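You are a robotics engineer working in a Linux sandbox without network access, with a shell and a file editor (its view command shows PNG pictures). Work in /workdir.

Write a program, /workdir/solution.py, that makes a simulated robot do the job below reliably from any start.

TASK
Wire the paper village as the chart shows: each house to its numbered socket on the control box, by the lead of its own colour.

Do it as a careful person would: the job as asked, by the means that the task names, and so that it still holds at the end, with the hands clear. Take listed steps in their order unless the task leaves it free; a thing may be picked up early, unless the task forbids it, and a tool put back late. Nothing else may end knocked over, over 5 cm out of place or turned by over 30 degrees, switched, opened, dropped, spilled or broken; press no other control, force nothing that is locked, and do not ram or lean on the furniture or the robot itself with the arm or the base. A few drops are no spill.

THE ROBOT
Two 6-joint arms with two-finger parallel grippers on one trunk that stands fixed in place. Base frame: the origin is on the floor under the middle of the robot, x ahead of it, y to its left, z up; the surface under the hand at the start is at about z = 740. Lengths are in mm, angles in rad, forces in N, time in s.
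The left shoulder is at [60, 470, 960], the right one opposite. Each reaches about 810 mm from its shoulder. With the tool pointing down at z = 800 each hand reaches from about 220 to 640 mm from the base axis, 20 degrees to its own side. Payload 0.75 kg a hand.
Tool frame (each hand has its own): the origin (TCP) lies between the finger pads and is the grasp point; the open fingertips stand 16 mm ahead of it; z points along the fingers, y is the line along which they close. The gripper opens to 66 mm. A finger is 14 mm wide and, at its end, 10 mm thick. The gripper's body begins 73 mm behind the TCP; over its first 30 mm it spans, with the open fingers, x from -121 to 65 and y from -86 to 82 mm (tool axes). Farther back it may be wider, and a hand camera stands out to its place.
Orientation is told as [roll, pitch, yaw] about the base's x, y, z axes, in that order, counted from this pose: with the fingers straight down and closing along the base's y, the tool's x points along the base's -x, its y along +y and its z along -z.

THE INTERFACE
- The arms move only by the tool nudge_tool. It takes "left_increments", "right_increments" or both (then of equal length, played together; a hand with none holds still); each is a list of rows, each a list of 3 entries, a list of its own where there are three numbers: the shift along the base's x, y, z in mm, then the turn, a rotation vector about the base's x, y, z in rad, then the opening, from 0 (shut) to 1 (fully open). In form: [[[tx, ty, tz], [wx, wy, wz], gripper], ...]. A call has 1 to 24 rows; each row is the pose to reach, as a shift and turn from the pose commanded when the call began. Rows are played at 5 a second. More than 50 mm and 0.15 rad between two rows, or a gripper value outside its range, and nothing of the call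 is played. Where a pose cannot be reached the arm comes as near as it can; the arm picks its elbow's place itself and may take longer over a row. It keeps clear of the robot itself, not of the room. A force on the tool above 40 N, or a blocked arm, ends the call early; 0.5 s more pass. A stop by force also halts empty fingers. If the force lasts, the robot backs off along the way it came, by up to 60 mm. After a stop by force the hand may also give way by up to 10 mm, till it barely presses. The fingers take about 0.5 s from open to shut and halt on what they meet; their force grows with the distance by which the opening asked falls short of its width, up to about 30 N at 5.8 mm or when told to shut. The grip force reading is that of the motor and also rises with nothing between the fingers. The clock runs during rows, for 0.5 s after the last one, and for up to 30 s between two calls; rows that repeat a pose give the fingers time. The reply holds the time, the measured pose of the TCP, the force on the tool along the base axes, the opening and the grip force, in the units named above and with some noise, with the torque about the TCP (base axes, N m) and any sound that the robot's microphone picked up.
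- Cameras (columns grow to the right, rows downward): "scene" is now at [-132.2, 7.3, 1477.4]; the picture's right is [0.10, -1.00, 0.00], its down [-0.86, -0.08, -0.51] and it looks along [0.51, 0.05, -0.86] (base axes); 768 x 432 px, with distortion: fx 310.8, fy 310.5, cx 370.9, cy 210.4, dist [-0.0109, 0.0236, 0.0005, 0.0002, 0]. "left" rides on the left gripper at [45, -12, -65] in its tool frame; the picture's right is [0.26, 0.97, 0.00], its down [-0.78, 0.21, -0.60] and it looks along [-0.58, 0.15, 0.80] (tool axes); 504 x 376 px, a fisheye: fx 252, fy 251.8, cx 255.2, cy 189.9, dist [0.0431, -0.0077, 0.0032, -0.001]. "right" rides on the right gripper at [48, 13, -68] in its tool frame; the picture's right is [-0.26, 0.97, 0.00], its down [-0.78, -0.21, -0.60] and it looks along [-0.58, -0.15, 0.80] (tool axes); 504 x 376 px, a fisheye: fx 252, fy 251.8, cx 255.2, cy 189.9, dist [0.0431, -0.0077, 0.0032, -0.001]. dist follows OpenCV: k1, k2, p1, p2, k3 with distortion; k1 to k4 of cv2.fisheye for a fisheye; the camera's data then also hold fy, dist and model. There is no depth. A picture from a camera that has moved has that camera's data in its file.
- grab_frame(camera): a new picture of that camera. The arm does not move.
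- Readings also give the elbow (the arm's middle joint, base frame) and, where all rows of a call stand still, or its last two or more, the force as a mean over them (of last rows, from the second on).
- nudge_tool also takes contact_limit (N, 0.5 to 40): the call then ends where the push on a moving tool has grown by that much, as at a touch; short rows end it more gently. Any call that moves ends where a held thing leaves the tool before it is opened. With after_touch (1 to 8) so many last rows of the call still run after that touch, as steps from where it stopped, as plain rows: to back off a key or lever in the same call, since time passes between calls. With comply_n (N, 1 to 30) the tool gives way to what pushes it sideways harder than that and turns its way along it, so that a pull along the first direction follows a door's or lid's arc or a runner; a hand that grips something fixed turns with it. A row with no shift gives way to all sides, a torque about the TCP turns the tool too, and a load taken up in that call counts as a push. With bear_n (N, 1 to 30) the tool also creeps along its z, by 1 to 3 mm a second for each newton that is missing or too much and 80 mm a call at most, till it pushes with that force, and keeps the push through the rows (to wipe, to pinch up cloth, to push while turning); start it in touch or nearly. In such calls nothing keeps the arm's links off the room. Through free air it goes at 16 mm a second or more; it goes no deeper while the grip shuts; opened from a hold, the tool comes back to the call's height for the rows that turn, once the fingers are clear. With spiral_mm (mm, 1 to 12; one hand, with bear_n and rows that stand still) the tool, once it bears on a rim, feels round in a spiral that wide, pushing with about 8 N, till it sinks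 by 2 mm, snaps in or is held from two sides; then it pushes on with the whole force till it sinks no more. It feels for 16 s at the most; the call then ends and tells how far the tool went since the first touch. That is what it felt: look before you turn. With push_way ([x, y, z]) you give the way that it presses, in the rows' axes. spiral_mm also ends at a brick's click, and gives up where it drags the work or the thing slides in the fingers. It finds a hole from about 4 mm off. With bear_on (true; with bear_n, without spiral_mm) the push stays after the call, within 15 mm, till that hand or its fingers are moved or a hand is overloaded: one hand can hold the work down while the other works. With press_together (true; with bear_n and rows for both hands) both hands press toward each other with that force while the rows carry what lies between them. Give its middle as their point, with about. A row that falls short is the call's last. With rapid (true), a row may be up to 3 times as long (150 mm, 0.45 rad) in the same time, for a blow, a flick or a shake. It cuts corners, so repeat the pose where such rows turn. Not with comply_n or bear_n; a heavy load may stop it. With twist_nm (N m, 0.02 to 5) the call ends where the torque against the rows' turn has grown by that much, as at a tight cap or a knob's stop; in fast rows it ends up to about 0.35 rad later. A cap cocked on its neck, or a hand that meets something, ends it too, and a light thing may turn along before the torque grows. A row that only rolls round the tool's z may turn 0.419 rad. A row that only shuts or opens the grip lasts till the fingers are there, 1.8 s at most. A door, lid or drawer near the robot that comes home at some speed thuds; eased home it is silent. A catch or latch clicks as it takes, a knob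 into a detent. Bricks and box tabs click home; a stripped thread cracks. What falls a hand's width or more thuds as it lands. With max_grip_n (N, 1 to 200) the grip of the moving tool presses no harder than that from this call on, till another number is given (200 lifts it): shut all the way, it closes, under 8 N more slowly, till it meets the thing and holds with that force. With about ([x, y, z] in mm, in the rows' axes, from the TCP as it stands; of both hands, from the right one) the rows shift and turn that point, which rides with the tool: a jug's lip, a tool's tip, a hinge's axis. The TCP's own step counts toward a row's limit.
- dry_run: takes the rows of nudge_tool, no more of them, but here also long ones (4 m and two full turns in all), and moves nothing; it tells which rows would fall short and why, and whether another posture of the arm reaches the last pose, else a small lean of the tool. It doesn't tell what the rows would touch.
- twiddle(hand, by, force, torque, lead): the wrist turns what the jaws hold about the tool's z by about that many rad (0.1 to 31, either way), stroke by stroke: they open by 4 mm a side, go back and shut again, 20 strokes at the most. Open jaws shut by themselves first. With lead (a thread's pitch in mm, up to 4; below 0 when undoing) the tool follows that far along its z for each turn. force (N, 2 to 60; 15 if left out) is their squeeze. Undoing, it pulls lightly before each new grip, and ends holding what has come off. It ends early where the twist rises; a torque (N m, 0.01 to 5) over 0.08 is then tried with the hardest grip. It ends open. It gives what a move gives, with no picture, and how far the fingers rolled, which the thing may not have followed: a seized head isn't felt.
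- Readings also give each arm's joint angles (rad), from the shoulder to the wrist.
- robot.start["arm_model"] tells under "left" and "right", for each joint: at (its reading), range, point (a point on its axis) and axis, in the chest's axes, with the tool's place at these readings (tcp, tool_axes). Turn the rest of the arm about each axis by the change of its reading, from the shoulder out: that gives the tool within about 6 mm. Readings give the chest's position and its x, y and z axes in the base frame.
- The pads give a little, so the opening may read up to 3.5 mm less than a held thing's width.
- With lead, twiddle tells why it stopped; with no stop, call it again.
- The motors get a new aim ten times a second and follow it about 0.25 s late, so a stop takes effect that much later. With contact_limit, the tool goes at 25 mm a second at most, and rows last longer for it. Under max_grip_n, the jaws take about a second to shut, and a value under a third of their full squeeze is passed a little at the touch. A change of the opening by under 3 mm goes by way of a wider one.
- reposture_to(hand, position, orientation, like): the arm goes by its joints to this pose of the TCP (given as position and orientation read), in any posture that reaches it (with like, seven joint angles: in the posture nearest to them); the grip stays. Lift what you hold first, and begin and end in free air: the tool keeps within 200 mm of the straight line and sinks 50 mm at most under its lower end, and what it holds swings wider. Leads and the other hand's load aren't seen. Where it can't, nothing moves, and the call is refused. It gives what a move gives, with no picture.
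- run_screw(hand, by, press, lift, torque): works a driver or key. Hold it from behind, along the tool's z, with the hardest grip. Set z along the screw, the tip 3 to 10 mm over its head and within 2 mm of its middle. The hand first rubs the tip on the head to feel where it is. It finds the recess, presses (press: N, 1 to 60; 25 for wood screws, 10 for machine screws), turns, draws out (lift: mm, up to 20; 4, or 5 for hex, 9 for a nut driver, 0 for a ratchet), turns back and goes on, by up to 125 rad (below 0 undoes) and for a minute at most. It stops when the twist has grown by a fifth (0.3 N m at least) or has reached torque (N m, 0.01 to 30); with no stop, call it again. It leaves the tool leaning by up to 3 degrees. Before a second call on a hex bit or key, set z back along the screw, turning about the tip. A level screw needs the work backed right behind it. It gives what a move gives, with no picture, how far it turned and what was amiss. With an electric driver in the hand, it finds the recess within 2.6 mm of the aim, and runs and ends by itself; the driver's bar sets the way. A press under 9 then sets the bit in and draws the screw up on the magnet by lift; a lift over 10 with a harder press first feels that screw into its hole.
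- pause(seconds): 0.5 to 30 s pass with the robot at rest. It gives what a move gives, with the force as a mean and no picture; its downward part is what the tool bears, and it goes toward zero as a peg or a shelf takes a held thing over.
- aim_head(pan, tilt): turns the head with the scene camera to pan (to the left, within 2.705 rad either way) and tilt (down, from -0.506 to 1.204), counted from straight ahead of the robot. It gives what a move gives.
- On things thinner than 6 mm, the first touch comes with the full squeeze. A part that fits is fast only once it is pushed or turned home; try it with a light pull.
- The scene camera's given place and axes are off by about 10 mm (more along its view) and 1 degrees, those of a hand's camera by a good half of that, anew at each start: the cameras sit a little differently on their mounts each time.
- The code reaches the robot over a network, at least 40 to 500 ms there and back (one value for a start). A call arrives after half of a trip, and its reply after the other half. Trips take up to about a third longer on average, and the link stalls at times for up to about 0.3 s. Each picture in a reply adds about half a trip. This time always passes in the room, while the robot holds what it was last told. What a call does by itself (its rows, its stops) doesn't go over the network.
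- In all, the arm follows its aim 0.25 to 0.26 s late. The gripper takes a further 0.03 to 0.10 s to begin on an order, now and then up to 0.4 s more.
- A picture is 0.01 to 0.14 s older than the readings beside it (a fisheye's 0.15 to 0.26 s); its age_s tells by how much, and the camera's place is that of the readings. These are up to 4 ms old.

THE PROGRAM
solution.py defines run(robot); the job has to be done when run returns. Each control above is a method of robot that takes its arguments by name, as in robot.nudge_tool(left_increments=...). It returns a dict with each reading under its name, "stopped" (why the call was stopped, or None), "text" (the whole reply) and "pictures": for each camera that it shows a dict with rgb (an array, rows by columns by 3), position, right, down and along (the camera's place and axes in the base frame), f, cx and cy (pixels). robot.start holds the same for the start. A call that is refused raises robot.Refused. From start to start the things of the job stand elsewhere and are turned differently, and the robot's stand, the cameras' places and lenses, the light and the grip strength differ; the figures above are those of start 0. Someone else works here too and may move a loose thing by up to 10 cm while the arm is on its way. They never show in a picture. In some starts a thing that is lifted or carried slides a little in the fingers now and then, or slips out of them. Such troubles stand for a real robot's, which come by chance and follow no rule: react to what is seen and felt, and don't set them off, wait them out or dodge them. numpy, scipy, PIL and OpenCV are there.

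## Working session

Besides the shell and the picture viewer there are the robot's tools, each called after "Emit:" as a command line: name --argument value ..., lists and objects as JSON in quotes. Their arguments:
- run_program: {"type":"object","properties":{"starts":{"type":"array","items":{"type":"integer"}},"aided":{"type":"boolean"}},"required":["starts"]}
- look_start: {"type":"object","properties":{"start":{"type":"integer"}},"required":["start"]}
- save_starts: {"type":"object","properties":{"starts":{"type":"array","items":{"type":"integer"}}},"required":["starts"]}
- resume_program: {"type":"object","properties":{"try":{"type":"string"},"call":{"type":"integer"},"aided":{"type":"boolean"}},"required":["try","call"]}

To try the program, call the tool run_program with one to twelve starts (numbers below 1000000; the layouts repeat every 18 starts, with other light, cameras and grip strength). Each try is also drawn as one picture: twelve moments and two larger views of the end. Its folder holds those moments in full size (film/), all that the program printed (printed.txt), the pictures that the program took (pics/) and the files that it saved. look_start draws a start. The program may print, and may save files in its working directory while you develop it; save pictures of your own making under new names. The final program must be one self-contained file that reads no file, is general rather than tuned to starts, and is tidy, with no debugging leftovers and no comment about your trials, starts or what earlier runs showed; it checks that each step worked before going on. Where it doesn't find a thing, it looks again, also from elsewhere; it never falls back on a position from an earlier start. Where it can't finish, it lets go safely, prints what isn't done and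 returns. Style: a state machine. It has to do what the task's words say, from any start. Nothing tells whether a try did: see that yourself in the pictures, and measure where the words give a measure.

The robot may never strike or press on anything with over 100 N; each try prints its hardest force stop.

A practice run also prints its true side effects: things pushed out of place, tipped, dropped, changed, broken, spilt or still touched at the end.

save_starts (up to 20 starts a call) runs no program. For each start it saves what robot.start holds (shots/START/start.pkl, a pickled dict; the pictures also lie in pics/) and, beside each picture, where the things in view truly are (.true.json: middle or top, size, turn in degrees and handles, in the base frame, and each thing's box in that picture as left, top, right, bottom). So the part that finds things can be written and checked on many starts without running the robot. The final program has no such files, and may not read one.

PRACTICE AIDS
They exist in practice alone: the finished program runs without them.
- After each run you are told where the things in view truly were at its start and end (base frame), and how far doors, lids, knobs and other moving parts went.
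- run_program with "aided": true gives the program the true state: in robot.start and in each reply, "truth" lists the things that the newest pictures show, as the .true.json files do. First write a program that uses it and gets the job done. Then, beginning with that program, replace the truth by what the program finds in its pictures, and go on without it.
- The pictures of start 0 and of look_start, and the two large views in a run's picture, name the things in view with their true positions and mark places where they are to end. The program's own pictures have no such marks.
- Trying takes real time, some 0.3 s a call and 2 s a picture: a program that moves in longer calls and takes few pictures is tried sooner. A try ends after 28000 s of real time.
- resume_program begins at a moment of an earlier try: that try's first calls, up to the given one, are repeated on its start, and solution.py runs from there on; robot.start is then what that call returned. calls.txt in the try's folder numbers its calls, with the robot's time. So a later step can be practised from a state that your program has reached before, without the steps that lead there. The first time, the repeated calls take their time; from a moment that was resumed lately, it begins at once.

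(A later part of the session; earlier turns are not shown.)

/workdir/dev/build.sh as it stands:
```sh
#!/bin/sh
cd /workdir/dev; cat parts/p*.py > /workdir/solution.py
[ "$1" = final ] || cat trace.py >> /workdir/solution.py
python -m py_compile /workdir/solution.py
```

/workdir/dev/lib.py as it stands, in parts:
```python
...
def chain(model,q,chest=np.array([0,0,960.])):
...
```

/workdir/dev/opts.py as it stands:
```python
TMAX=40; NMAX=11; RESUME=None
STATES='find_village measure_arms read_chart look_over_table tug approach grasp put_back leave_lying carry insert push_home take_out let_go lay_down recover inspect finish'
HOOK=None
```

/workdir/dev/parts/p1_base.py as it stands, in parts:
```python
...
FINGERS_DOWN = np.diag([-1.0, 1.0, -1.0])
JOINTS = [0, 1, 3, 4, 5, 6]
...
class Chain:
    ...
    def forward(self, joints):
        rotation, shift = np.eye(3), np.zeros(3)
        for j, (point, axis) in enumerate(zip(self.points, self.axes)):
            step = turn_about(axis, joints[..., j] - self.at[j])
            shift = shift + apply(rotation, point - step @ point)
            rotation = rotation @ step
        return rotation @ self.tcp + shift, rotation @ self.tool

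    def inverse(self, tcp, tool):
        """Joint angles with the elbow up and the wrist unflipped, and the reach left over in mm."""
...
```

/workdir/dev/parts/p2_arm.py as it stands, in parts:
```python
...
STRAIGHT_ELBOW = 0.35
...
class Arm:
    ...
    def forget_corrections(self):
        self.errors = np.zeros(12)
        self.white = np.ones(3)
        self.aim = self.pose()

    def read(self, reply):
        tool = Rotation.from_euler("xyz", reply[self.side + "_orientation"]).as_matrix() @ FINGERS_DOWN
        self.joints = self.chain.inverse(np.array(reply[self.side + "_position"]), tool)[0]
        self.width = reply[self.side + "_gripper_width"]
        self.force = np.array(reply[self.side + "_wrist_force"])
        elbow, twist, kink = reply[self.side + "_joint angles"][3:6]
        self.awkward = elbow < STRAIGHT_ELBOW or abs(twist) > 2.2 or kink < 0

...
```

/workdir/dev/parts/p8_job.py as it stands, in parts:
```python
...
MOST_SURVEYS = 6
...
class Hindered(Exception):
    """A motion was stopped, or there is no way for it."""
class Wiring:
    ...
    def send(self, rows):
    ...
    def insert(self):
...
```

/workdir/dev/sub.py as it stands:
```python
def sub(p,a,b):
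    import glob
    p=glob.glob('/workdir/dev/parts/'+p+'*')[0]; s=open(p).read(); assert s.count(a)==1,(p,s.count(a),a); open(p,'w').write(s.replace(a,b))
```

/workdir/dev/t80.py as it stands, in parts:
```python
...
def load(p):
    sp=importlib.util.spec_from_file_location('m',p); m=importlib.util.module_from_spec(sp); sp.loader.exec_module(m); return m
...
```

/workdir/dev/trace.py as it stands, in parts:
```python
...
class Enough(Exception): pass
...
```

Emit:
run_program --starts '[174]'

```text
start 174: the program ran to its end; ended at 12 s after 8 calls; force stops 0; side effects: none; picture: runs/051_start174/film.png
truly, at the start (base frame, mm): green lead middle [228.0, -221.0, 743.0]; green plug middle [224.0, 42.0, 746.0], turned 1.0 degrees; green plug middle [232.0, -484.0, 746.0], turned 1.0 degrees; red lead middle [405.0, -272.0, 743.0]; red plug middle [440.0, -11.0, 747.0], turned -8.0 degrees; red plug middle [366.0, -533.0, 747.0], turned -8.0 degrees; pink lead middle [312.0, -182.0, 743.0]; pink plug middle [330.0, 80.0, 746.0], turned -4.0 degrees; pink plug middle [293.0, -444.0, 746.0], turned -4.0 degrees; yellow lead middle [403.0, -238.0, 743.0]; yellow plug middle [382.0, 11.0, 746.0], turned 2.0 degrees; yellow plug middle [419.0, -484.0, 747.0], turned -20.0 degrees; blue lead middle [391.0, -150.0, 744.0]; blue plug middle [394.0, 111.0, 746.0], turned -5.0 degrees; blue plug middle [381.0, -410.0, 750.0], turned 4.0 degrees
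truly, at the end (base frame, mm): green lead middle [228.0, -221.0, 743.0]; green plug middle [224.0, 42.0, 746.0], turned 1.0 degrees; green plug middle [232.0, -484.0, 746.0], turned 1.0 degrees; red lead middle [405.0, -272.0, 743.0]; red plug middle [440.0, -11.0, 747.0], turned -8.0 degrees; red plug middle [366.0, -533.0, 747.0], turned -8.0 degrees; pink lead middle [312.0, -182.0, 743.0]; pink plug middle [330.0, 80.0, 746.0], turned -4.0 degrees; pink plug middle [293.0, -444.0, 746.0], turned -4.0 degrees; yellow lead middle [403.0, -238.0, 743.0]; yellow plug middle [382.0, 11.0, 746.0], turned 2.0 degrees; yellow plug middle [419.0, -484.0, 747.0], turned -20.0 degrees; blue lead middle [391.0, -150.0, 744.0]; blue plug middle [394.0, 111.0, 746.0], turned -5.0 degrees; blue plug middle [381.0, -410.0, 750.0], turned 4.0 degrees
```

```bash
cd /workdir; cat $(ls -d runs/*_start174 | tail -1)/exp.txt
```

```text
start 0.0 [ 288.7   -5.3 1050.6] [ 0.02  0.01 -0.01] [1.12 0.88 0.   0.19 0.   2.1  1.11] [-0.5  0.  -0.5] []
right away 0.8 [ 288.4   -4.6 1053. ] [ 0.01  0.01 -0.01] [1.12 0.91 0.   0.11 0.   2.13 1.11] [ 1.3 -1.2  1.8] []
wind(0.85, 0.15, 1.7) 2.6 [ 322.7  -75.3 1082. ] [-0.38 -0.18  0.03] [1.12 0.86 0.   0.17 0.   1.69 1.11] [ 0.3 -0.6 -2.1] []
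wind(0.75, 0.15, 1.3) 4.4 [ 342.5 -115.8 1193.7] [-0.87 -0.36  0.16] [1.12 0.77 0.   0.15 0.   1.29 1.11] [-0.8  1.4 -4.2] []
swing(0.8, 0.2, 1.5) 5.7 [ 332.6  -96.9 1126.7] [-0.59 -0.27  0.07] [1.12 0.77 0.   0.26 0.   1.47 1.11] [-3.   5.  -1.3] []
swing(0.85, 0.3, 1.7) 7.1 [ 317.7  -66.3 1047.5] [-0.28 -0.13  0.01] [1.12 0.81 0.   0.38 0.01 1.66 1.11] [-1.5  4.2 -1. ] []
swing(0.85, 0.45, 1.9) 8.6 [295.  -18.3 993.6] [ 0.04  0.02 -0.01] [1.12 0.82 0.   0.5  0.   1.87 1.11] [ 2.8 -6.   3.6] []
in(0.7, 0.8, 1.8) 9.9 [279.4  13.9 968.8] [ 0.15  0.07 -0.  ] [1.12 0.71 0.   0.81 0.   1.79 1.11] [  5.6 -12.7   3.1] []
in(0.4, 1.1, 1.7) 11.8 [ 259.7   54.6 1033.1] [ 0.06  0.03 -0.01] [1.12 0.41 0.   1.09 0.   1.71 1.11] [ 4.2 -9.1  2.6] []
```

```bash
cd /workdir/dev; cp parts_043/p2_arm.py parts/p2_arm.py; cp parts_043/p8_job.py parts/p8_job.py; python - <<'E'
from sub import sub
sub('p2','''        twist, kink = reply[self.side + "_joint angles"][4:6]
        self.turned_over = abs(twist) > 2.2 or kink < 0
''','''        self.angles = np.array(reply[self.side + "_joint angles"])[JOINTS]
        self.straight = self.angles[2] < STRAIGHT_ELBOW
        self.turned_over = abs(self.angles[3]) > 2.2 or self.angles[4] < 0
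''')
sub('p2','SAG = 9.0\n','SAG = 9.0\nSTRAIGHT_ELBOW = 0.35\n')
sub('p2','''        tcp, tool = self.chain.forward(np.array(commands))
        turns''','''        return self.rows_through(np.array(commands))

    def rows_through(self, commands):
        """Rows that lead from the first of these postures through the others."""
        tcp, tool = self.chain.forward(commands)
        turns''')
sub('p8','''        again = self.counts["surveys"]
        self.counts["surveys"] += 1
        if again > 2:
            return self.finish
        for arm in self.arms:
            arm.forget_corrections()
''','''        if self.counts["surveys"] == MOST_SURVEYS:
            return self.finish
        again = self.counts["surveys"] % 3
        self.counts["surveys"] += 1
        for arm in self.arms:
            if arm.straight:
                self.bend_elbow(arm)
            arm.forget_corrections()
''')
sub('p8','MOST_ROUNDS = 70\n','MOST_SURVEYS = 6\nMOST_ROUNDS = 70\n')
sub('p8','''    def set_fingers(self, arm, opening):
''','''    def bend_elbow(self, arm):
        """Swing a straight arm into a bend, wrist and elbow together; else the elbow may give way toward its stop."""
        postures = np.tile(arm.angles, (4, 1))
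        postures[1:, [1, 2, 4]] = np.array(ELBOW_SWING) + [arm.angles[1], 0, 0]
        for before, after in zip(postures, postures[1:]):
            self.send({arm: arm.rows_through(np.linspace(before, after, 11))})
        if arm.straight:
            raise Hindered("an elbow stays straight")

    def set_fingers(self, arm, opening):
''')
sub('p8','AIMS = (','ELBOW_SWING = ((-0.13, 0.15, 1.4), (-0.03, 0.45, 1.9), (-0.48, 1.1, 1.7))\nAIMS = (')
sub('p8','''        arm.read(self.robot.reposture_to(hand=arm.side, position=[350, y, top], orientation=[0, 0, 0],
                                         like=self.robot.start[arm.side + "_joint angles"]))
''','''        usual = np.insert(arm.chain.inverse(np.array([350, y, top]), FINGERS_DOWN)[0], 2, 0.0).tolist()
        arm.read(self.robot.reposture_to(hand=arm.side, position=[350, y, top], orientation=[0, 0, 0], like=usual))
''')
E
diff -r parts_043 parts | grep -c '^[<>]'; ./build.sh; python -c "print([2010+18*k for k in range(40)],[2000+18*k for k in range(20)])"
```

```text
39
[2010, 2028, 2046, 2064, 2082, 2100, 2118, 2136, 2154, 2172, 2190, 2208, 2226, 2244, 2262, 2280, 2298, 2316, 2334, 2352, 2370, 2388, 2406, 2424, 2442, 2460, 2478, 2496, 2514, 2532, 2550, 2568, 2586, 2604, 2622, 2640, 2658, 2676, 2694, 2712] [2000, 2018, 2036, 2054, 2072, 2090, 2108, 2126, 2144, 2162, 2180, 2198, 2216, 2234, 2252, 2270, 2288, 2306, 2324, 2342]
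```

Emit:
save_starts --starts '[2010,2028,2046,2064,2082,2100,2118,2136,2154,2172,2190,2208,2226,2244,2262,2280,2298,2316,2334,2352]'

```text
shots/2010: start.pkl, pics/000_scene.true.json, pics/000_right.true.json, pics/000_left.true.json
shots/2028: start.pkl, pics/000_scene.true.json, pics/000_right.true.json, pics/000_left.true.json
shots/2046: start.pkl, pics/000_scene.true.json, pics/000_right.true.json, pics/000_left.true.json
shots/2064: start.pkl, pics/000_scene.true.json, pics/000_right.true.json, pics/000_left.true.json
shots/2082: start.pkl, pics/000_scene.true.json, pics/000_right.true.json, pics/000_left.true.json
shots/2100: start.pkl, pics/000_scene.true.json, pics/000_right.true.json, pics/000_left.true.json
shots/2118: start.pkl, pics/000_scene.true.json, pics/000_right.true.json, pics/000_left.true.json
shots/2136: start.pkl, pics/000_scene.true.json, pics/000_right.true.json, pics/000_left.true.json
shots/2154: start.pkl, pics/000_scene.true.json, pics/000_right.true.json, pics/000_left.true.json
shots/2172: start.pkl, pics/000_scene.true.json, pics/000_right.true.json, pics/000_left.true.json
shots/2190: start.pkl, pics/000_scene.true.json, pics/000_right.true.json, pics/000_left.true.json
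shots/2208: start.pkl, pics/000_scene.true.json, pics/000_right.true.json, pics/000_left.true.json
shots/2226: start.pkl, pics/000_scene.true.json, pics/000_right.true.json, pics/000_left.true.json
shots/2244: start.pkl, pics/000_scene.true.json, pics/000_right.true.json, pics/000_left.true.json
shots/2262: start.pkl, pics/000_scene.true.json, pics/000_right.true.json, pics/000_left.true.json
shots/2280: start.pkl, pics/000_scene.true.json, pics/000_right.true.json, pics/000_left.true.json
shots/2298: start.pkl, pics/000_scene.true.json, pics/000_right.true.json, pics/000_left.true.json
shots/2316: start.pkl, pics/000_scene.true.json, pics/000_right.true.json, pics/000_left.true.json
shots/2334: start.pkl, pics/000_scene.true.json, pics/000_right.true.json, pics/000_left.true.json
shots/2352: start.pkl, pics/000_scene.true.json, pics/000_right.true.json, pics/000_left.true.json
```

Emit:
save_starts --starts '[2000,2018,2036,2054,2072,2090,2108,2126,2144,2162,2370,2388,2406,2424,2442,2460,2478,2496,2514,2532]'

```text
shots/2000: start.pkl, pics/000_scene.true.json, pics/000_right.true.json, pics/000_left.true.json
shots/2018: start.pkl, pics/000_scene.true.json, pics/000_right.true.json, pics/000_left.true.json
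shots/2036: start.pkl, pics/000_scene.true.json, pics/000_right.true.json, pics/000_left.true.json
shots/2054: start.pkl, pics/000_scene.true.json, pics/000_right.true.json, pics/000_left.true.json
shots/2072: start.pkl, pics/000_scene.true.json, pics/000_right.true.json, pics/000_left.true.json
shots/2090: start.pkl, pics/000_scene.true.json, pics/000_right.true.json, pics/000_left.true.json
shots/2108: start.pkl, pics/000_scene.true.json, pics/000_right.true.json, pics/000_left.true.json
shots/2126: start.pkl, pics/000_scene.true.json, pics/000_right.true.json, pics/000_left.true.json
shots/2144: start.pkl, pics/000_scene.true.json, pics/000_right.true.json, pics/000_left.true.json
shots/2162: start.pkl, pics/000_scene.true.json, pics/000_right.true.json, pics/000_left.true.json
shots/2370: start.pkl, pics/000_scene.true.json, pics/000_right.true.json, pics/000_left.true.json
shots/2388: start.pkl, pics/000_scene.true.json, pics/000_right.true.json, pics/000_left.true.json
shots/2406: start.pkl, pics/000_scene.true.json, pics/000_right.true.json, pics/000_left.true.json
shots/2424: start.pkl, pics/000_scene.true.json, pics/000_right.true.json, pics/000_left.true.json
shots/2442: start.pkl, pics/000_scene.true.json, pics/000_right.true.json, pics/000_left.true.json
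shots/2460: start.pkl, pics/000_scene.true.json, pics/000_right.true.json, pics/000_left.true.json
shots/2478: start.pkl, pics/000_scene.true.json, pics/000_right.true.json, pics/000_left.true.json
shots/2496: start.pkl, pics/000_scene.true.json, pics/000_right.true.json, pics/000_left.true.json
shots/2514: start.pkl, pics/000_scene.true.json, pics/000_right.true.json, pics/000_left.true.json
shots/2532: start.pkl, pics/000_scene.true.json, pics/000_right.true.json, pics/000_left.true.json
```

```bash
cd /workdir; python - <<'E'
import pickle,glob,numpy as np
np.set_printoptions(linewidth=200,suppress=True,precision=2)
out=[]
for f in glob.glob('shots/*/start.pkl'):
    s=pickle.load(open(f,'rb')); n=int(f.split('/')[1])
    out.append((n,n%18,*np.array(s['left_joint angles'])[[1,3,5]],*s['left_position'],*s['right_position'],*s['left_orientation']))
out=np.array(out); print(out[np.argsort(out[:,3])][:16])
E
```

```text
[[ 174.     12.      0.88    0.19    2.1   288.7    -5.3  1050.6   320.2  -326.9  1074.      0.02    0.01   -0.01]
 [2100.     12.      0.9     0.24    2.02  288.    -19.6  1024.4   341.6  -309.2  1102.1     0.02    0.01   -0.01]
 [2028.     12.      0.87    0.3     1.99  287.3   -19.5  1023.7   324.1  -264.6  1119.9     0.02    0.01   -0.01]
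 [2226.     12.      0.84    0.36    1.97  288.    -17.2  1024.5   369.6  -351.6  1099.4     0.02    0.01   -0.01]
 [2316.     12.      0.84    0.37    1.96  288.    -16.6  1024.1   314.4  -276.1  1132.9     0.02    0.01   -0.01]
 [1056.     12.      0.77    0.38    2.02  289.      3.6  1057.8   351.2  -414.9  1095.4     0.02    0.01   -0.01]
 [2496.     12.      0.81    0.41    1.94  288.    -15.5  1024.3   323.6  -346.2  1097.4     0.02    0.01   -0.01]
 [   2.      2.      0.81    0.42    1.94  352.2    20.5  1024.5   281.7  -215.   1151.8     0.02    0.01   -0.01]
 [2126.      2.      0.81    0.42    1.94  352.1    20.4  1024.7   351.6  -225.8  1050.4     0.02    0.01   -0.01]
 [2064.     12.      0.81    0.43    1.93  288.3   -15.   1024.3   302.7  -289.2  1141.5     0.02    0.01   -0.01]
 [2406.     12.      0.8     0.44    1.93  352.4    21.8  1024.3   270.5  -228.6  1146.2     0.02    0.01   -0.01]
 [2172.     12.      0.8     0.45    1.92  288.2   -13.7  1024.1   320.5  -347.3  1073.9     0.02    0.01   -0.01]
 [2244.     12.      0.78    0.47    1.91  288.1   -12.9  1024.4   371.2  -437.6  1058.8     0.02    0.01   -0.01]
 [2046.     12.      0.69    0.47    2.01  288.7    18.   1074.7   313.2  -277.9  1145.7     0.02    0.01   -0.01]
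 [2424.     12.      0.66    0.49    2.02  288.1    25.6  1084.    319.9  -269.9  1126.2     0.02    0.01   -0.01]
 [2262.     12.      0.71    0.51    1.94  288.8     4.   1049.1   320.5  -376.4  1143.3     0.02    0.01   -0.01]]
```

Emit:
run_program --starts '[174,2100,2028,2226]'

```text
start 174: the program ran to its end; ended at 71 s after 33 calls; force stops 0; side effects: none; picture: runs/054_start174/film.png
truly, at the start (base frame, mm): green lead middle [228.0, -221.0, 743.0]; green plug middle [224.0, 42.0, 746.0], turned 1.0 degrees; green plug middle [232.0, -484.0, 746.0], turned 1.0 degrees; red lead middle [405.0, -272.0, 743.0]; red plug middle [440.0, -11.0, 747.0], turned -8.0 degrees; red plug middle [366.0, -533.0, 747.0], turned -8.0 degrees; pink lead middle [312.0, -182.0, 743.0]; pink plug middle [330.0, 80.0, 746.0], turned -4.0 degrees; pink plug middle [293.0, -444.0, 746.0], turned -4.0 degrees; yellow lead middle [403.0, -238.0, 743.0]; yellow plug middle [382.0, 11.0, 746.0], turned 2.0 degrees; yellow plug middle [419.0, -484.0, 747.0], turned -20.0 degrees; blue lead middle [391.0, -150.0, 744.0]; blue plug middle [394.0, 111.0, 746.0], turned -5.0 degrees; blue plug middle [381.0, -410.0, 750.0], turned 4.0 degrees
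truly, at the end (base frame, mm): green lead middle [228.0, -221.0, 743.0]; green plug middle [224.0, 42.0, 746.0], turned 1.0 degrees; green plug middle [232.0, -484.0, 746.0], turned 1.0 degrees; red lead middle [405.0, -272.0, 743.0]; red plug middle [440.0, -11.0, 747.0], turned -8.0 degrees; red plug middle [366.0, -533.0, 747.0], turned -8.0 degrees; pink lead middle [312.0, -182.0, 743.0]; pink plug middle [330.0, 80.0, 746.0], turned -4.0 degrees; pink plug middle [293.0, -444.0, 746.0], turned -4.0 degrees; yellow lead middle [403.0, -238.0, 743.0]; yellow plug middle [382.0, 11.0, 746.0], turned 2.0 degrees; yellow plug middle [419.0, -484.0, 747.0], turned -20.0 degrees; blue lead middle [391.0, -150.0, 744.0]; blue plug middle [394.0, 111.0, 746.0], turned -5.0 degrees; blue plug middle [381.0, -410.0, 750.0], turned 4.0 degrees; wiring chart middle [730.0, -85.0, 903.0], turned -82.0 degrees
33 cut []
33 rounds 1 t 70.0 cpu 36

start 2100: the program ran to its end; ended at 76 s after 33 calls; force stops 0; side effects: none; picture: runs/054_start2100/film.png
truly, at the start (base frame, mm): green lead middle [228.0, -221.0, 743.0]; green plug middle [224.0, 42.0, 746.0], turned 1.0 degrees; green plug middle [232.0, -484.0, 746.0], turned 1.0 degrees; red lead middle [405.0, -272.0, 743.0]; red plug middle [440.0, -11.0, 747.0], turned -8.0 degrees; red plug middle [366.0, -533.0, 747.0], turned -8.0 degrees; pink lead middle [312.0, -182.0, 743.0]; pink plug middle [330.0, 80.0, 746.0], turned -4.0 degrees; pink plug middle [293.0, -444.0, 746.0], turned -4.0 degrees; yellow lead middle [403.0, -238.0, 743.0]; yellow plug middle [382.0, 11.0, 746.0], turned 2.0 degrees; yellow plug middle [419.0, -484.0, 747.0], turned -20.0 degrees; blue lead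 middle [391.0, -150.0, 744.0]; blue plug middle [394.0, 111.0, 746.0], turned -5.0 degrees; blue plug middle [381.0, -410.0, 750.0], turned 4.0 degrees
truly, at the end (base frame, mm): green lead middle [228.0, -221.0, 743.0]; green plug middle [224.0, 42.0, 746.0], turned 1.0 degrees; green plug middle [232.0, -484.0, 746.0], turned 1.0 degrees; red lead middle [405.0, -272.0, 743.0]; red plug middle [440.0, -11.0, 747.0], turned -8.0 degrees; red plug middle [366.0, -533.0, 747.0], turned -8.0 degrees; pink lead middle [312.0, -182.0, 743.0]; pink plug middle [330.0, 80.0, 746.0], turned -4.0 degrees; pink plug middle [293.0, -444.0, 746.0], turned -4.0 degrees; yellow lead middle [403.0, -238.0, 743.0]; yellow plug middle [382.0, 11.0, 746.0], turned 2.0 degrees; yellow plug middle [419.0, -484.0, 747.0], turned -20.0 degrees; blue lead middle [391.0, -150.0, 744.0]; blue plug middle [394.0, 111.0, 746.0], turned -5.0 degrees; blue plug middle [381.0, -410.0, 750.0], turned 4.0 degrees; wiring chart middle [730.0, -85.0, 903.0], turned -82.0 degrees
33 cut []
33 rounds 1 t 74.2 cpu 37

start 2028: the program ran to its end; ended at 76 s after 33 calls; force stops 0; side effects: none; picture: runs/054_start2028/film.png
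truly, at the start (base frame, mm): green lead middle [228.0, -221.0, 743.0]; green plug middle [224.0, 42.0, 746.0], turned 1.0 degrees; green plug middle [232.0, -484.0, 746.0], turned 1.0 degrees; red lead middle [405.0, -272.0, 743.0]; red plug middle [440.0, -11.0, 747.0], turned -8.0 degrees; red plug middle [366.0, -533.0, 747.0], turned -8.0 degrees; pink lead middle [311.0, -182.0, 743.0]; pink plug middle [330.0, 80.0, 746.0], turned -4.0 degrees; pink plug middle [293.0, -444.0, 746.0], turned -4.0 degrees; yellow lead middle [403.0, -238.0, 743.0]; yellow plug middle [382.0, 11.0, 746.0], turned 1.0 degrees; yellow plug middle [419.0, -484.0, 747.0], turned -20.0 degrees; blue lead middle [391.0, -150.0, 744.0]; blue plug middle [394.0, 111.0, 746.0], turned -5.0 degrees; blue plug middle [381.0, -410.0, 750.0], turned 4.0 degrees
truly, at the end (base frame, mm): green lead middle [228.0, -221.0, 743.0]; green plug middle [224.0, 42.0, 746.0], turned 1.0 degrees; green plug middle [232.0, -484.0, 746.0], turned 1.0 degrees; red lead middle [405.0, -272.0, 743.0]; red plug middle [440.0, -11.0, 747.0], turned -8.0 degrees; red plug middle [366.0, -533.0, 747.0], turned -8.0 degrees; pink lead middle [311.0, -182.0, 743.0]; pink plug middle [330.0, 80.0, 746.0], turned -4.0 degrees; pink plug middle [293.0, -444.0, 746.0], turned -4.0 degrees; yellow lead middle [403.0, -238.0, 743.0]; yellow plug middle [382.0, 11.0, 746.0], turned 1.0 degrees; yellow plug middle [419.0, -484.0, 747.0], turned -20.0 degrees; blue lead middle [391.0, -150.0, 744.0]; blue plug middle [394.0, 111.0, 746.0], turned -5.0 degrees; blue plug middle [381.0, -410.0, 750.0], turned 4.0 degrees; wiring chart middle [730.0, -85.0, 903.0], turned -82.0 degrees
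33 cut []
33 rounds 1 t 74.2 cpu 35

start 2226: the program ran to its end; ended at 59 s after 30 calls; force stops 0; side effects: none; picture: runs/054_start2226/film.png
truly, at the start (base frame, mm): green lead middle [228.0, -221.0, 743.0]; green plug middle [224.0, 42.0, 746.0], turned 1.0 degrees; green plug middle [232.0, -484.0, 746.0], turned 1.0 degrees; red lead middle [405.0, -272.0, 743.0]; red plug middle [440.0, -11.0, 747.0], turned -8.0 degrees; red plug middle [366.0, -533.0, 747.0], turned -8.0 degrees; pink lead middle [312.0, -182.0, 743.0]; pink plug middle [330.0, 80.0, 746.0], turned -4.0 degrees; pink plug middle [293.0, -444.0, 746.0], turned -4.0 degrees; yellow lead middle [403.0, -238.0, 743.0]; yellow plug middle [382.0, 11.0, 746.0], turned 2.0 degrees; yellow plug middle [419.0, -484.0, 747.0], turned -20.0 degrees; blue lead middle [391.0, -150.0, 744.0]; blue plug middle [394.0, 111.0, 746.0], turned -5.0 degrees; blue plug middle [381.0, -410.0, 750.0], turned 4.0 degrees
truly, at the end (base frame, mm): green lead middle [228.0, -221.0, 743.0]; green plug middle [224.0, 42.0, 746.0], turned 1.0 degrees; green plug middle [232.0, -484.0, 746.0], turned 1.0 degrees; red lead middle [405.0, -272.0, 743.0]; red plug middle [440.0, -11.0, 747.0], turned -8.0 degrees; red plug middle [366.0, -533.0, 747.0], turned -8.0 degrees; pink lead middle [312.0, -182.0, 743.0]; pink plug middle [330.0, 80.0, 746.0], turned -4.0 degrees; pink plug middle [293.0, -444.0, 746.0], turned -4.0 degrees; yellow lead middle [403.0, -238.0, 743.0]; yellow plug middle [382.0, 11.0, 746.0], turned 2.0 degrees; yellow plug middle [419.0, -484.0, 747.0], turned -20.0 degrees; blue lead middle [391.0, -150.0, 744.0]; blue plug middle [394.0, 111.0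, 746.0], turned -5.0 degrees; blue plug middle [381.0, -410.0, 750.0], turned 4.0 degrees; wiring chart middle [730.0, -85.0, 903.0], turned -82.0 degrees
30 cut []
30 rounds 1 t 58.0 cpu 35
```

```bash
cd /workdir; N=$(ls runs | tail -1 | cut -c1-3); python - <<E
import pickle,glob,numpy as np
np.set_printoptions(linewidth=200,suppress=True,precision=2)
for f in sorted(glob.glob('runs/${N}_*/log.pkl')):
    print(f); L=pickle.load(open(f,'rb'))
    for l in L[:6]:
        r=l[2]
        if 'left_position' in r: print('  ',np.array(r['left_position']),np.array(r['left_joint angles']),np.array(r['left_wrist_force']),[x[:150] for x in r['text'].split('\n') if not x.startswith(('left_','right_','chest','head ','time','left j','right j','stops so'))])
E
```

```text
runs/054_start174/log.pkl
   [ 288.7   -5.3 1050.6] [1.12 0.88 0.   0.19 0.   2.1  1.11] [-0.5  0.  -0.5] []
   [ 336.  -103.9 1177.5] [1.12 0.78 0.   0.13 0.   1.41 1.11] [ 1.7 -2.1  0. ] []
   [294.9 -17.9 997.1] [1.12 0.81 0.   0.52 0.   1.85 1.11] [ 2.1 -4.7  1.3] []
   [ 260.    54.2 1033.2] [1.12 0.41 0.   1.08 0.   1.71 1.11] [ 4.8 -9.1  2.5] []
   [389.1 104.6 998.4] [ 1.14  0.23  0.    1.78 -1.1   0.97  1.71] [-0.5 -1.4  3.2] []
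runs/054_start2028/log.pkl
   [ 287.3  -19.5 1023.7] [1.13 0.87 0.   0.3  0.   1.99 1.13] [-0.5  0.  -0.6] []
   [ 327.  -103.7 1173.2] [ 1.14  0.76  0.    0.17 -0.    1.42  1.13] [ 0.4 -0.5 -1.5] ['left hand out of reach, approached as far as the arm can: row 10 (row 10: the arm is stretched; short by 14.0 mm and 0.035 rad)']
   [285.9 -16.  994.6] [1.14 0.82 0.   0.5  0.   1.9  1.13] [-0.9  0.5  0.8] []
   [ 251.2   58.5 1023.9] [1.14 0.41 0.   1.12 0.   1.71 1.13] [  4.5 -10.1   2. ] []
   [389.5 102.5 997.8] [ 1.14  0.23  0.    1.77 -1.09  0.97  1.7 ] [ 0.3 -2.2  3.1] []
runs/054_start2100/log.pkl
   [ 288.   -19.6 1024.4] [1.13 0.9  0.   0.24 0.   2.02 1.13] [ 0.6 -1.4  0.1] []
   [ 331.5 -112.7 1162.7] [1.13 0.79 0.   0.17 0.   1.39 1.13] [-0.3 -0.1 -3.7] []
   [ 329.4 -108.2 1142.2] [1.13 0.79 0.   0.2  0.   1.43 1.13] [ 1.3 -2.2 -3.2] ['left hand out of reach, approached as far as the arm can: row 2 (row 2: the arm is stretched; short by 22.0 mm and 0.087 rad)']
   [ 292.9  -31.3 1189.5] [1.13 0.28 0.   0.92 0.   1.22 1.13] [  5.1 -10.    6.1] []
   [ 387.6  108.  1002.1] [ 1.14  0.21  0.    1.78 -1.1   0.97  1.7 ] [ 0.2 -2.   3. ] []
runs/054_start2226/log.pkl
   [ 288.   -17.2 1024.5] [1.13 0.84 0.   0.36 0.   1.97 1.13] [-0.3  0.7 -0.1] []
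   [390.5 102.4 998.1] [ 1.14  0.24  0.    1.76 -1.09  0.98  1.7 ] [ 2.8 -7.2 -1.1] []
   [351.7 102.1 909.4] [ 1.16  0.32  0.    1.82 -0.87  0.89  1.69] [ 0.2 -0.4  1.8] []
```

```bash
cd /workdir/dev; python - <<'E'
from sub import sub
sub('p8','''        postures = np.tile(arm.angles, (4, 1))
        postures[1:, [1, 2, 4]] = np.array(ELBOW_SWING) + [arm.angles[1], 0, 0]
        for before, after in zip(postures, postures[1:]):
            self.send({arm: arm.rows_through(np.linspace(before, after, 11))})
''','''        for middle_joints in ELBOW_SWING:
            posture = np.r_[arm.angles[0], middle_joints, arm.angles[5]]
            self.send({arm: arm.rows_through(np.linspace(arm.angles, posture, 13))})
''')
sub('p8','ELBOW_SWING = ((-0.13, 0.15, 1.4), (-0.03, 0.45, 1.9), (-0.48, 1.1, 1.7))','ELBOW_SWING = ((0.75, 0.15, 0, 1.4), (0.8, 0.6, 0, 1.85), (0.4, 1.1, 0, 1.7))')
E
cat > hook_stuck.py <<'E'
def hook(job,r,T):
    o=job.bend_elbow; n=[0]
    def b(arm):
        n[0]+=1
        if n[0]>1: o(arm)
    job.bend_elbow=b
    def stop(): raise Enough()
    job.measure_arms=stop
E
cat > hook_short.py <<'E'
def hook(job,r,T):
    def stop(): raise Enough()
    job.measure_arms=stop
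E
cat > t81.py <<'E'
import pickle,glob,numpy as np,sys,os
np.set_printoptions(linewidth=200,suppress=True,precision=2)
N=sorted(os.listdir('/workdir/runs'))[-1][:3]
for f in sorted(glob.glob('/workdir/runs/%s_*/log.pkl'%N)):
    print(f); L=pickle.load(open(f,'rb'))
    for l in L[:int(sys.argv[1])]:
        r=l[2]
        if 'left_position' in r: print('  ',np.array(r['left_position']),np.array(r['left_joint angles']),[x[:150] for x in r['text'].split('\n') if not x.startswith(('left_','right_','chest','head ','time','left j','right j','stops so'))])
E
sed -i 's/TMAX=40/TMAX=100/; s/^HOOK=.*/HOOK="hook_stuck.py"/' opts.py; ./build.sh
```

```text
(no output)
```

Emit:
run_program --starts '[174,2100]'

```text
start 174: the program ran to its end; ended at 28 s after 18 calls; force stops 0; side effects: none; picture: runs/055_start174/film.png
truly, at the start (base frame, mm): green lead middle [228.0, -221.0, 743.0]; green plug middle [224.0, 42.0, 746.0], turned 1.0 degrees; green plug middle [232.0, -484.0, 746.0], turned 1.0 degrees; red lead middle [405.0, -272.0, 743.0]; red plug middle [440.0, -11.0, 747.0], turned -8.0 degrees; red plug middle [366.0, -533.0, 747.0], turned -8.0 degrees; pink lead middle [312.0, -182.0, 743.0]; pink plug middle [330.0, 80.0, 746.0], turned -4.0 degrees; pink plug middle [293.0, -444.0, 746.0], turned -4.0 degrees; yellow lead middle [403.0, -238.0, 743.0]; yellow plug middle [382.0, 11.0, 746.0], turned 2.0 degrees; yellow plug middle [419.0, -484.0, 747.0], turned -20.0 degrees; blue lead middle [391.0, -150.0, 744.0]; blue plug middle [394.0, 111.0, 746.0], turned -5.0 degrees; blue plug middle [381.0, -410.0, 750.0], turned 4.0 degrees
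truly, at the end (base frame, mm): green lead middle [228.0, -221.0, 743.0]; green plug middle [224.0, 42.0, 746.0], turned 1.0 degrees; green plug middle [232.0, -484.0, 746.0], turned 1.0 degrees; red lead middle [405.0, -272.0, 743.0]; red plug middle [440.0, -11.0, 747.0], turned -8.0 degrees; red plug middle [366.0, -533.0, 747.0], turned -8.0 degrees; pink lead middle [312.0, -182.0, 743.0]; pink plug middle [330.0, 80.0, 746.0], turned -4.0 degrees; pink plug middle [293.0, -444.0, 746.0], turned -4.0 degrees; yellow lead middle [403.0, -238.0, 743.0]; yellow plug middle [382.0, 11.0, 746.0], turned 2.0 degrees; yellow plug middle [419.0, -484.0, 747.0], turned -20.0 degrees; blue lead middle [391.0, -150.0, 744.0]; blue plug middle [394.0, 111.0, 746.0], turned -5.0 degrees; blue plug middle [381.0, -410.0, 750.0], turned 4.0 degrees; smoke puff middle [395.0, 455.0, 764.0], turned -90.0 degrees
1 hindered: a hand didn't get where it was sent
3 hindered: stopped in row 12 (left hand): the arm was blocked; the commanded pose
18 cut []
18 rounds 0 t 28.0 cpu 8

start 2100: the program ran to its end; ended at 6 s after 6 calls; force stops 0; side effects: none; picture: runs/055_start2100/film.png
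truly, at the start (base frame, mm): green lead middle [228.0, -221.0, 743.0]; green plug middle [224.0, 42.0, 746.0], turned 1.0 degrees; green plug middle [232.0, -484.0, 746.0], turned 1.0 degrees; red lead middle [405.0, -272.0, 743.0]; red plug middle [440.0, -11.0, 747.0], turned -8.0 degrees; red plug middle [366.0, -533.0, 747.0], turned -8.0 degrees; pink lead middle [312.0, -182.0, 743.0]; pink plug middle [330.0, 80.0, 746.0], turned -4.0 degrees; pink plug middle [293.0, -444.0, 746.0], turned -4.0 degrees; yellow lead middle [403.0, -238.0, 743.0]; yellow plug middle [382.0, 11.0, 746.0], turned 2.0 degrees; yellow plug middle [419.0, -484.0, 747.0], turned -20.0 degrees; blue lead middle [391.0, -150.0, 744.0]; blue plug middle [394.0, 111.0, 746.0], turned -5.0 degrees; blue plug middle [381.0, -410.0, 750.0], turned 4.0 degrees
truly, at the end (base frame, mm): green lead middle [228.0, -221.0, 743.0]; green plug middle [224.0, 42.0, 746.0], turned 1.0 degrees; green plug middle [232.0, -484.0, 746.0], turned 1.0 degrees; red lead middle [405.0, -272.0, 743.0]; red plug middle [440.0, -11.0, 747.0], turned -8.0 degrees; red plug middle [366.0, -533.0, 747.0], turned -8.0 degrees; pink lead middle [312.0, -182.0, 743.0]; pink plug middle [330.0, 80.0, 746.0], turned -4.0 degrees; pink plug middle [293.0, -444.0, 746.0], turned -4.0 degrees; yellow lead middle [403.0, -238.0, 743.0]; yellow plug middle [382.0, 11.0, 746.0], turned 2.0 degrees; yellow plug middle [419.0, -484.0, 747.0], turned -20.0 degrees; blue lead middle [391.0, -150.0, 744.0]; blue plug middle [394.0, 111.0, 746.0], turned -5.0 degrees; blue plug middle [381.0, -410.0, 750.0], turned 4.0 degrees; smoke puff middle [395.0, 455.0, 764.0], turned -90.0 degrees
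6 cut []
6 rounds 0 t 5.3 cpu 3
```

```bash
cd /workdir/dev; python t81.py 14; sed -i 's/^HOOK=.*/HOOK="hook_short.py"/' opts.py
```

```text
/workdir/runs/055_start174/log.pkl
   [ 288.7   -5.3 1050.6] [1.12 0.88 0.   0.19 0.   2.1  1.11] []
   [ 408.2   40.5 1030.8] [ 1.12  1.07  0.    0.04 -0.79  2.03  0.92] []
   [ 352.9  -78.8 1167.2] [ 1.12  0.83  0.    0.03 -0.12  1.55  0.96] []
   [ 321.6  -65.  1121.3] [ 1.12  0.86  0.    0.03 -0.01  1.75  0.99] ['stopped in row 12 (left hand): the arm was blocked; the commanded pose is now the measured one']
   [ 337.9 -101.1 1183.1] [ 1.12  0.77  0.    0.15 -0.01  1.4   0.99] []
   [286.8  -3.5 997. ] [1.12 0.73 0.   0.67 0.01 1.82 0.99] []
   [ 261.4   54.  1025.2] [ 1.12  0.43  0.    1.09 -0.    1.71  0.99] []
   [ 397.7  150.9 1019.7] [ 0.98  0.1   0.    1.73 -0.67  0.98  1.26] []
   [356.6 160.3 911.8] [ 0.97  0.2   0.    1.89 -0.46  0.87  1.23] []
   [322.9  89.  927.2] [ 1.09  0.32  0.    1.62 -0.33  1.07  1.23] []
/workdir/runs/055_start2100/log.pkl
   [ 288.   -19.6 1024.4] [1.13 0.9  0.   0.24 0.   2.02 1.13] []
   [390.2 102.1 997.6] [ 1.14  0.24  0.    1.76 -1.1   0.97  1.71] []
   [349.  101.1 907.7] [ 1.16  0.33  0.    1.82 -0.87  0.89  1.7 ] []
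```

Emit:
run_program --starts '[174,2100,2028]'

```text
start 174: the program ran to its end; ended at 33 s after 15 calls; force stops 0; side effects: none; picture: runs/056_start174/film.png
truly, at the start (base frame, mm): green lead middle [228.0, -221.0, 743.0]; green plug middle [224.0, 42.0, 746.0], turned 1.0 degrees; green plug middle [232.0, -484.0, 746.0], turned 1.0 degrees; red lead middle [405.0, -272.0, 743.0]; red plug middle [440.0, -11.0, 747.0], turned -8.0 degrees; red plug middle [366.0, -533.0, 747.0], turned -8.0 degrees; pink lead middle [312.0, -182.0, 743.0]; pink plug middle [330.0, 80.0, 746.0], turned -4.0 degrees; pink plug middle [293.0, -444.0, 746.0], turned -4.0 degrees; yellow lead middle [403.0, -238.0, 743.0]; yellow plug middle [382.0, 11.0, 746.0], turned 2.0 degrees; yellow plug middle [419.0, -484.0, 747.0], turned -20.0 degrees; blue lead middle [391.0, -150.0, 744.0]; blue plug middle [394.0, 111.0, 746.0], turned -5.0 degrees; blue plug middle [381.0, -410.0, 750.0], turned 4.0 degrees
truly, at the end (base frame, mm): green lead middle [228.0, -221.0, 743.0]; green plug middle [224.0, 42.0, 746.0], turned 1.0 degrees; green plug middle [232.0, -484.0, 746.0], turned 1.0 degrees; red lead middle [405.0, -272.0, 743.0]; red plug middle [440.0, -11.0, 747.0], turned -8.0 degrees; red plug middle [366.0, -533.0, 747.0], turned -8.0 degrees; pink lead middle [312.0, -182.0, 743.0]; pink plug middle [330.0, 80.0, 746.0], turned -4.0 degrees; pink plug middle [293.0, -444.0, 746.0], turned -4.0 degrees; yellow lead middle [403.0, -238.0, 743.0]; yellow plug middle [382.0, 11.0, 746.0], turned 2.0 degrees; yellow plug middle [419.0, -484.0, 747.0], turned -20.0 degrees; blue lead middle [391.0, -150.0, 744.0]; blue plug middle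 [394.0, 111.0, 746.0], turned -5.0 degrees; blue plug middle [381.0, -410.0, 750.0], turned 4.0 degrees; smoke puff middle [395.0, 455.0, 764.0], turned -90.0 degrees
3 hindered: an elbow stays straight
6 hindered: stopped in row 12 (left hand): the arm was blocked; the commanded pose
15 cut []
15 rounds 0 t 32.4 cpu 3

start 2100: the program ran to its end; ended at 39 s after 21 calls; force stops 0; side effects: none; picture: runs/056_start2100/film.png
truly, at the start (base frame, mm): green lead middle [228.0, -221.0, 743.0]; green plug middle [224.0, 42.0, 746.0], turned 1.0 degrees; green plug middle [232.0, -484.0, 746.0], turned 1.0 degrees; red lead middle [405.0, -272.0, 743.0]; red plug middle [440.0, -11.0, 747.0], turned -8.0 degrees; red plug middle [366.0, -533.0, 747.0], turned -8.0 degrees; pink lead middle [312.0, -182.0, 743.0]; pink plug middle [330.0, 80.0, 746.0], turned -4.0 degrees; pink plug middle [293.0, -444.0, 746.0], turned -4.0 degrees; yellow lead middle [403.0, -238.0, 743.0]; yellow plug middle [382.0, 11.0, 746.0], turned 2.0 degrees; yellow plug middle [419.0, -484.0, 747.0], turned -20.0 degrees; blue lead middle [391.0, -150.0, 744.0]; blue plug middle [394.0, 111.0, 746.0], turned -5.0 degrees; blue plug middle [381.0, -410.0, 750.0], turned 4.0 degrees
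truly, at the end (base frame, mm): green lead middle [228.0, -221.0, 743.0]; green plug middle [224.0, 42.0, 746.0], turned 1.0 degrees; green plug middle [232.0, -484.0, 746.0], turned 1.0 degrees; red lead middle [405.0, -272.0, 743.0]; red plug middle [440.0, -11.0, 747.0], turned -8.0 degrees; red plug middle [366.0, -533.0, 747.0], turned -8.0 degrees; pink lead middle [312.0, -182.0, 743.0]; pink plug middle [330.0, 80.0, 746.0], turned -4.0 degrees; pink plug middle [293.0, -444.0, 746.0], turned -4.0 degrees; yellow lead middle [403.0, -238.0, 743.0]; yellow plug middle [382.0, 11.0, 746.0], turned 2.0 degrees; yellow plug middle [419.0, -484.0, 747.0], turned -20.0 degrees; blue lead middle [391.0, -150.0, 744.0]; blue plug middle [394.0, 111.0, 746.0], turned -5.0 degrees; blue plug middle [381.0, -410.0, 750.0], turned 4.0 degrees; smoke puff middle [395.0, 455.0, 764.0], turned -90.0 degrees
3 hindered: an elbow stays straight
6 hindered: stopped in row 12 (left hand): the arm was blocked; the commanded pose
21 cut []
21 rounds 0 t 37.6 cpu 7

start 2028: the program ran to its end; ended at 54 s after 21 calls; force stops 0; side effects: none; picture: runs/056_start2028/film.png
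truly, at the start (base frame, mm): green lead middle [228.0, -221.0, 743.0]; green plug middle [224.0, 42.0, 746.0], turned 1.0 degrees; green plug middle [232.0, -484.0, 746.0], turned 1.0 degrees; red lead middle [405.0, -272.0, 743.0]; red plug middle [440.0, -11.0, 747.0], turned -8.0 degrees; red plug middle [366.0, -533.0, 747.0], turned -8.0 degrees; pink lead middle [311.0, -182.0, 743.0]; pink plug middle [330.0, 80.0, 746.0], turned -4.0 degrees; pink plug middle [293.0, -444.0, 746.0], turned -4.0 degrees; yellow lead middle [403.0, -238.0, 743.0]; yellow plug middle [382.0, 11.0, 746.0], turned 1.0 degrees; yellow plug middle [419.0, -484.0, 747.0], turned -20.0 degrees; blue lead middle [391.0, -150.0, 744.0]; blue plug middle [394.0, 111.0, 746.0], turned -5.0 degrees; blue plug middle [381.0, -410.0, 750.0], turned 4.0 degrees
truly, at the end (base frame, mm): green lead middle [228.0, -221.0, 743.0]; green plug middle [224.0, 42.0, 746.0], turned 1.0 degrees; green plug middle [232.0, -484.0, 746.0], turned 1.0 degrees; red lead middle [405.0, -272.0, 743.0]; red plug middle [440.0, -11.0, 747.0], turned -8.0 degrees; red plug middle [366.0, -533.0, 747.0], turned -8.0 degrees; pink lead middle [311.0, -182.0, 743.0]; pink plug middle [330.0, 80.0, 746.0], turned -4.0 degrees; pink plug middle [293.0, -444.0, 746.0], turned -4.0 degrees; yellow lead middle [403.0, -238.0, 743.0]; yellow plug middle [382.0, 11.0, 746.0], turned 1.0 degrees; yellow plug middle [419.0, -484.0, 747.0], turned -20.0 degrees; blue lead middle [391.0, -150.0, 744.0]; blue plug middle [394.0, 111.0, 746.0], turned -5.0 degrees; blue plug middle [381.0, -410.0, 750.0], turned 4.0 degrees; smoke puff middle [395.0, 455.0, 764.0], turned -90.0 degrees
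3 hindered: an elbow stays straight
6 hindered: stopped in row 12 (left hand): the arm was blocked; the commanded pose
9 hindered: an elbow stays straight
12 hindered: stopped in row 12 (left hand): the arm was blocked; the commanded pose
21 cut []
21 rounds 0 t 52.9 cpu 4
```

```bash
cd /workdir/dev; python t81.py 6
```

```text
/workdir/runs/056_start174/log.pkl
   [ 288.7   -5.3 1050.6] [1.12 0.88 0.   0.19 0.   2.1  1.11] []
   [ 336.7 -105.2 1177.5] [1.12 0.78 0.   0.14 0.   1.4  1.11] []
   [ 292.1  -10.4 1001.8] [ 1.12  1.04  0.    0.04 -0.    2.16  1.11] []
   [ 286.8   -0.  1023.8] [1.12 1.   0.   0.04 0.   2.21 1.11] []
   [ 313.6  -54.4 1195.7] [ 1.12  0.75  0.    0.03 -0.    1.7   1.11] []
   [ 301.5  -30.9 1041. ] [1.12 0.97 0.   0.03 0.   2.03 1.11] []
/workdir/runs/056_start2028/log.pkl
   [ 287.3  -19.5 1023.7] [1.13 0.87 0.   0.3  0.   1.99 1.13] []
   [ 323.4  -94.4 1137.9] [ 1.14  0.8   0.    0.17 -0.01  1.53  1.13] ['left hand out of reach, approached as far as the arm can: row 10 (row 10: the arm is stretched; short by 11.0 mm and 0.035 rad)']
   [283.2 -11.7 995.8] [1.14 1.06 0.   0.04 0.01 2.18 1.13] []
   [ 279.8   -3.1 1026. ] [1.13 1.   0.   0.04 0.   2.21 1.13] []
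   [ 307.8  -62.8 1193.6] [1.13 0.76 0.   0.03 0.   1.67 1.13] []
   [ 296.5  -37.6 1048.8] [1.13 0.96 0.   0.03 0.   2.   1.13] []
/workdir/runs/056_start2100/log.pkl
   [ 288.   -19.6 1024.4] [1.13 0.9  0.   0.24 0.   2.02 1.13] []
   [ 330.2 -108.4 1178.4] [ 1.13  0.77  0.    0.15 -0.    1.39  1.13] []
   [ 325.9  -98.4 1163.7] [ 1.13  0.77  0.    0.17 -0.    1.47  1.13] ['left hand out of reach, approached as far as the arm can: row 2 (row 2: the arm is stretched; short by 9.0 mm and 0.035 rad)']
   [ 278.6    0.5 1051.2] [1.13 0.95 0.   0.04 0.   2.21 1.13] []
   [ 309.5  -64.7 1170.5] [1.13 0.79 0.   0.03 0.   1.7  1.13] []
   [ 295.5  -35.7 1036.1] [1.13 0.98 0.   0.03 0.   2.02 1.13] []
```

```bash
cd /workdir/dev; python - <<'E'
from sub import sub
sub('p8','(0.8, 0.6, 0, 1.85)','(0.85, 0.43, 0, 1.92)')
sub('p8','MOST_SURVEYS = 6','MOST_SURVEYS = 9')
sub('p2','STRAIGHT_ELBOW = 0.35','STRAIGHT_ELBOW = 0.22')
E
./build.sh; sed -i 's/^HOOK=.*/HOOK="hook_short.py"/' opts.py
```

```text
(no output)
```

Emit:
run_program --starts '[174,2028]'

```text
start 174: the program ran to its end; ended at 15 s after 9 calls; force stops 0; side effects: none; picture: runs/057_start174/film.png
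truly, at the start (base frame, mm): green lead middle [228.0, -221.0, 743.0]; green plug middle [224.0, 42.0, 746.0], turned 1.0 degrees; green plug middle [232.0, -484.0, 746.0], turned 1.0 degrees; red lead middle [405.0, -272.0, 743.0]; red plug middle [440.0, -11.0, 747.0], turned -8.0 degrees; red plug middle [366.0, -533.0, 747.0], turned -8.0 degrees; pink lead middle [312.0, -182.0, 743.0]; pink plug middle [330.0, 80.0, 746.0], turned -4.0 degrees; pink plug middle [293.0, -444.0, 746.0], turned -4.0 degrees; yellow lead middle [403.0, -238.0, 743.0]; yellow plug middle [382.0, 11.0, 746.0], turned 2.0 degrees; yellow plug middle [419.0, -484.0, 747.0], turned -20.0 degrees; blue lead middle [391.0, -150.0, 744.0]; blue plug middle [394.0, 111.0, 746.0], turned -5.0 degrees; blue plug middle [381.0, -410.0, 750.0], turned 4.0 degrees
truly, at the end (base frame, mm): green lead middle [228.0, -221.0, 743.0]; green plug middle [224.0, 42.0, 746.0], turned 1.0 degrees; green plug middle [232.0, -484.0, 746.0], turned 1.0 degrees; red lead middle [405.0, -272.0, 743.0]; red plug middle [440.0, -11.0, 747.0], turned -8.0 degrees; red plug middle [366.0, -533.0, 747.0], turned -8.0 degrees; pink lead middle [312.0, -182.0, 743.0]; pink plug middle [330.0, 80.0, 746.0], turned -4.0 degrees; pink plug middle [293.0, -444.0, 746.0], turned -4.0 degrees; yellow lead middle [403.0, -238.0, 743.0]; yellow plug middle [382.0, 11.0, 746.0], turned 2.0 degrees; yellow plug middle [419.0, -484.0, 747.0], turned -20.0 degrees; blue lead middle [391.0, -150.0, 744.0]; blue plug middle [394.0, 111.0, 746.0], turned -5.0 degrees; blue plug middle [381.0, -410.0, 750.0], turned 4.0 degrees; smoke puff middle [395.0, 455.0, 764.0], turned -90.0 degrees
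9 cut []
9 rounds 0 t 14.1 cpu 4

start 2028: the program ran to its end; ended at 6 s after 6 calls; force stops 0; side effects: none; picture: runs/057_start2028/film.png
truly, at the start (base frame, mm): green lead middle [228.0, -221.0, 743.0]; green plug middle [224.0, 42.0, 746.0], turned 1.0 degrees; green plug middle [232.0, -484.0, 746.0], turned 1.0 degrees; red lead middle [405.0, -272.0, 743.0]; red plug middle [440.0, -11.0, 747.0], turned -8.0 degrees; red plug middle [366.0, -533.0, 747.0], turned -8.0 degrees; pink lead middle [311.0, -182.0, 743.0]; pink plug middle [330.0, 80.0, 746.0], turned -4.0 degrees; pink plug middle [293.0, -444.0, 746.0], turned -4.0 degrees; yellow lead middle [403.0, -238.0, 743.0]; yellow plug middle [382.0, 11.0, 746.0], turned 1.0 degrees; yellow plug middle [419.0, -484.0, 747.0], turned -20.0 degrees; blue lead middle [391.0, -150.0, 744.0]; blue plug middle [394.0, 111.0, 746.0], turned -5.0 degrees; blue plug middle [381.0, -410.0, 750.0], turned 4.0 degrees
truly, at the end (base frame, mm): green lead middle [228.0, -221.0, 743.0]; green plug middle [224.0, 42.0, 746.0], turned 1.0 degrees; green plug middle [232.0, -484.0, 746.0], turned 1.0 degrees; red lead middle [405.0, -272.0, 743.0]; red plug middle [440.0, -11.0, 747.0], turned -8.0 degrees; red plug middle [366.0, -533.0, 747.0], turned -8.0 degrees; pink lead middle [311.0, -182.0, 743.0]; pink plug middle [330.0, 80.0, 746.0], turned -4.0 degrees; yellow lead middle [403.0, -238.0, 743.0]; yellow plug middle [382.0, 11.0, 746.0], turned 1.0 degrees; yellow plug middle [419.0, -484.0, 747.0], turned -20.0 degrees; blue lead middle [391.0, -150.0, 744.0]; blue plug middle [394.0, 111.0, 746.0], turned -5.0 degrees; blue plug middle [381.0, -410.0, 750.0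], turned 4.0 degrees; smoke puff middle [395.0, 455.0, 764.0], turned -90.0 degrees; wiring chart middle [730.0, -85.0, 903.0], turned -82.0 degrees
6 cut []
6 rounds 0 t 5.5 cpu 4
```

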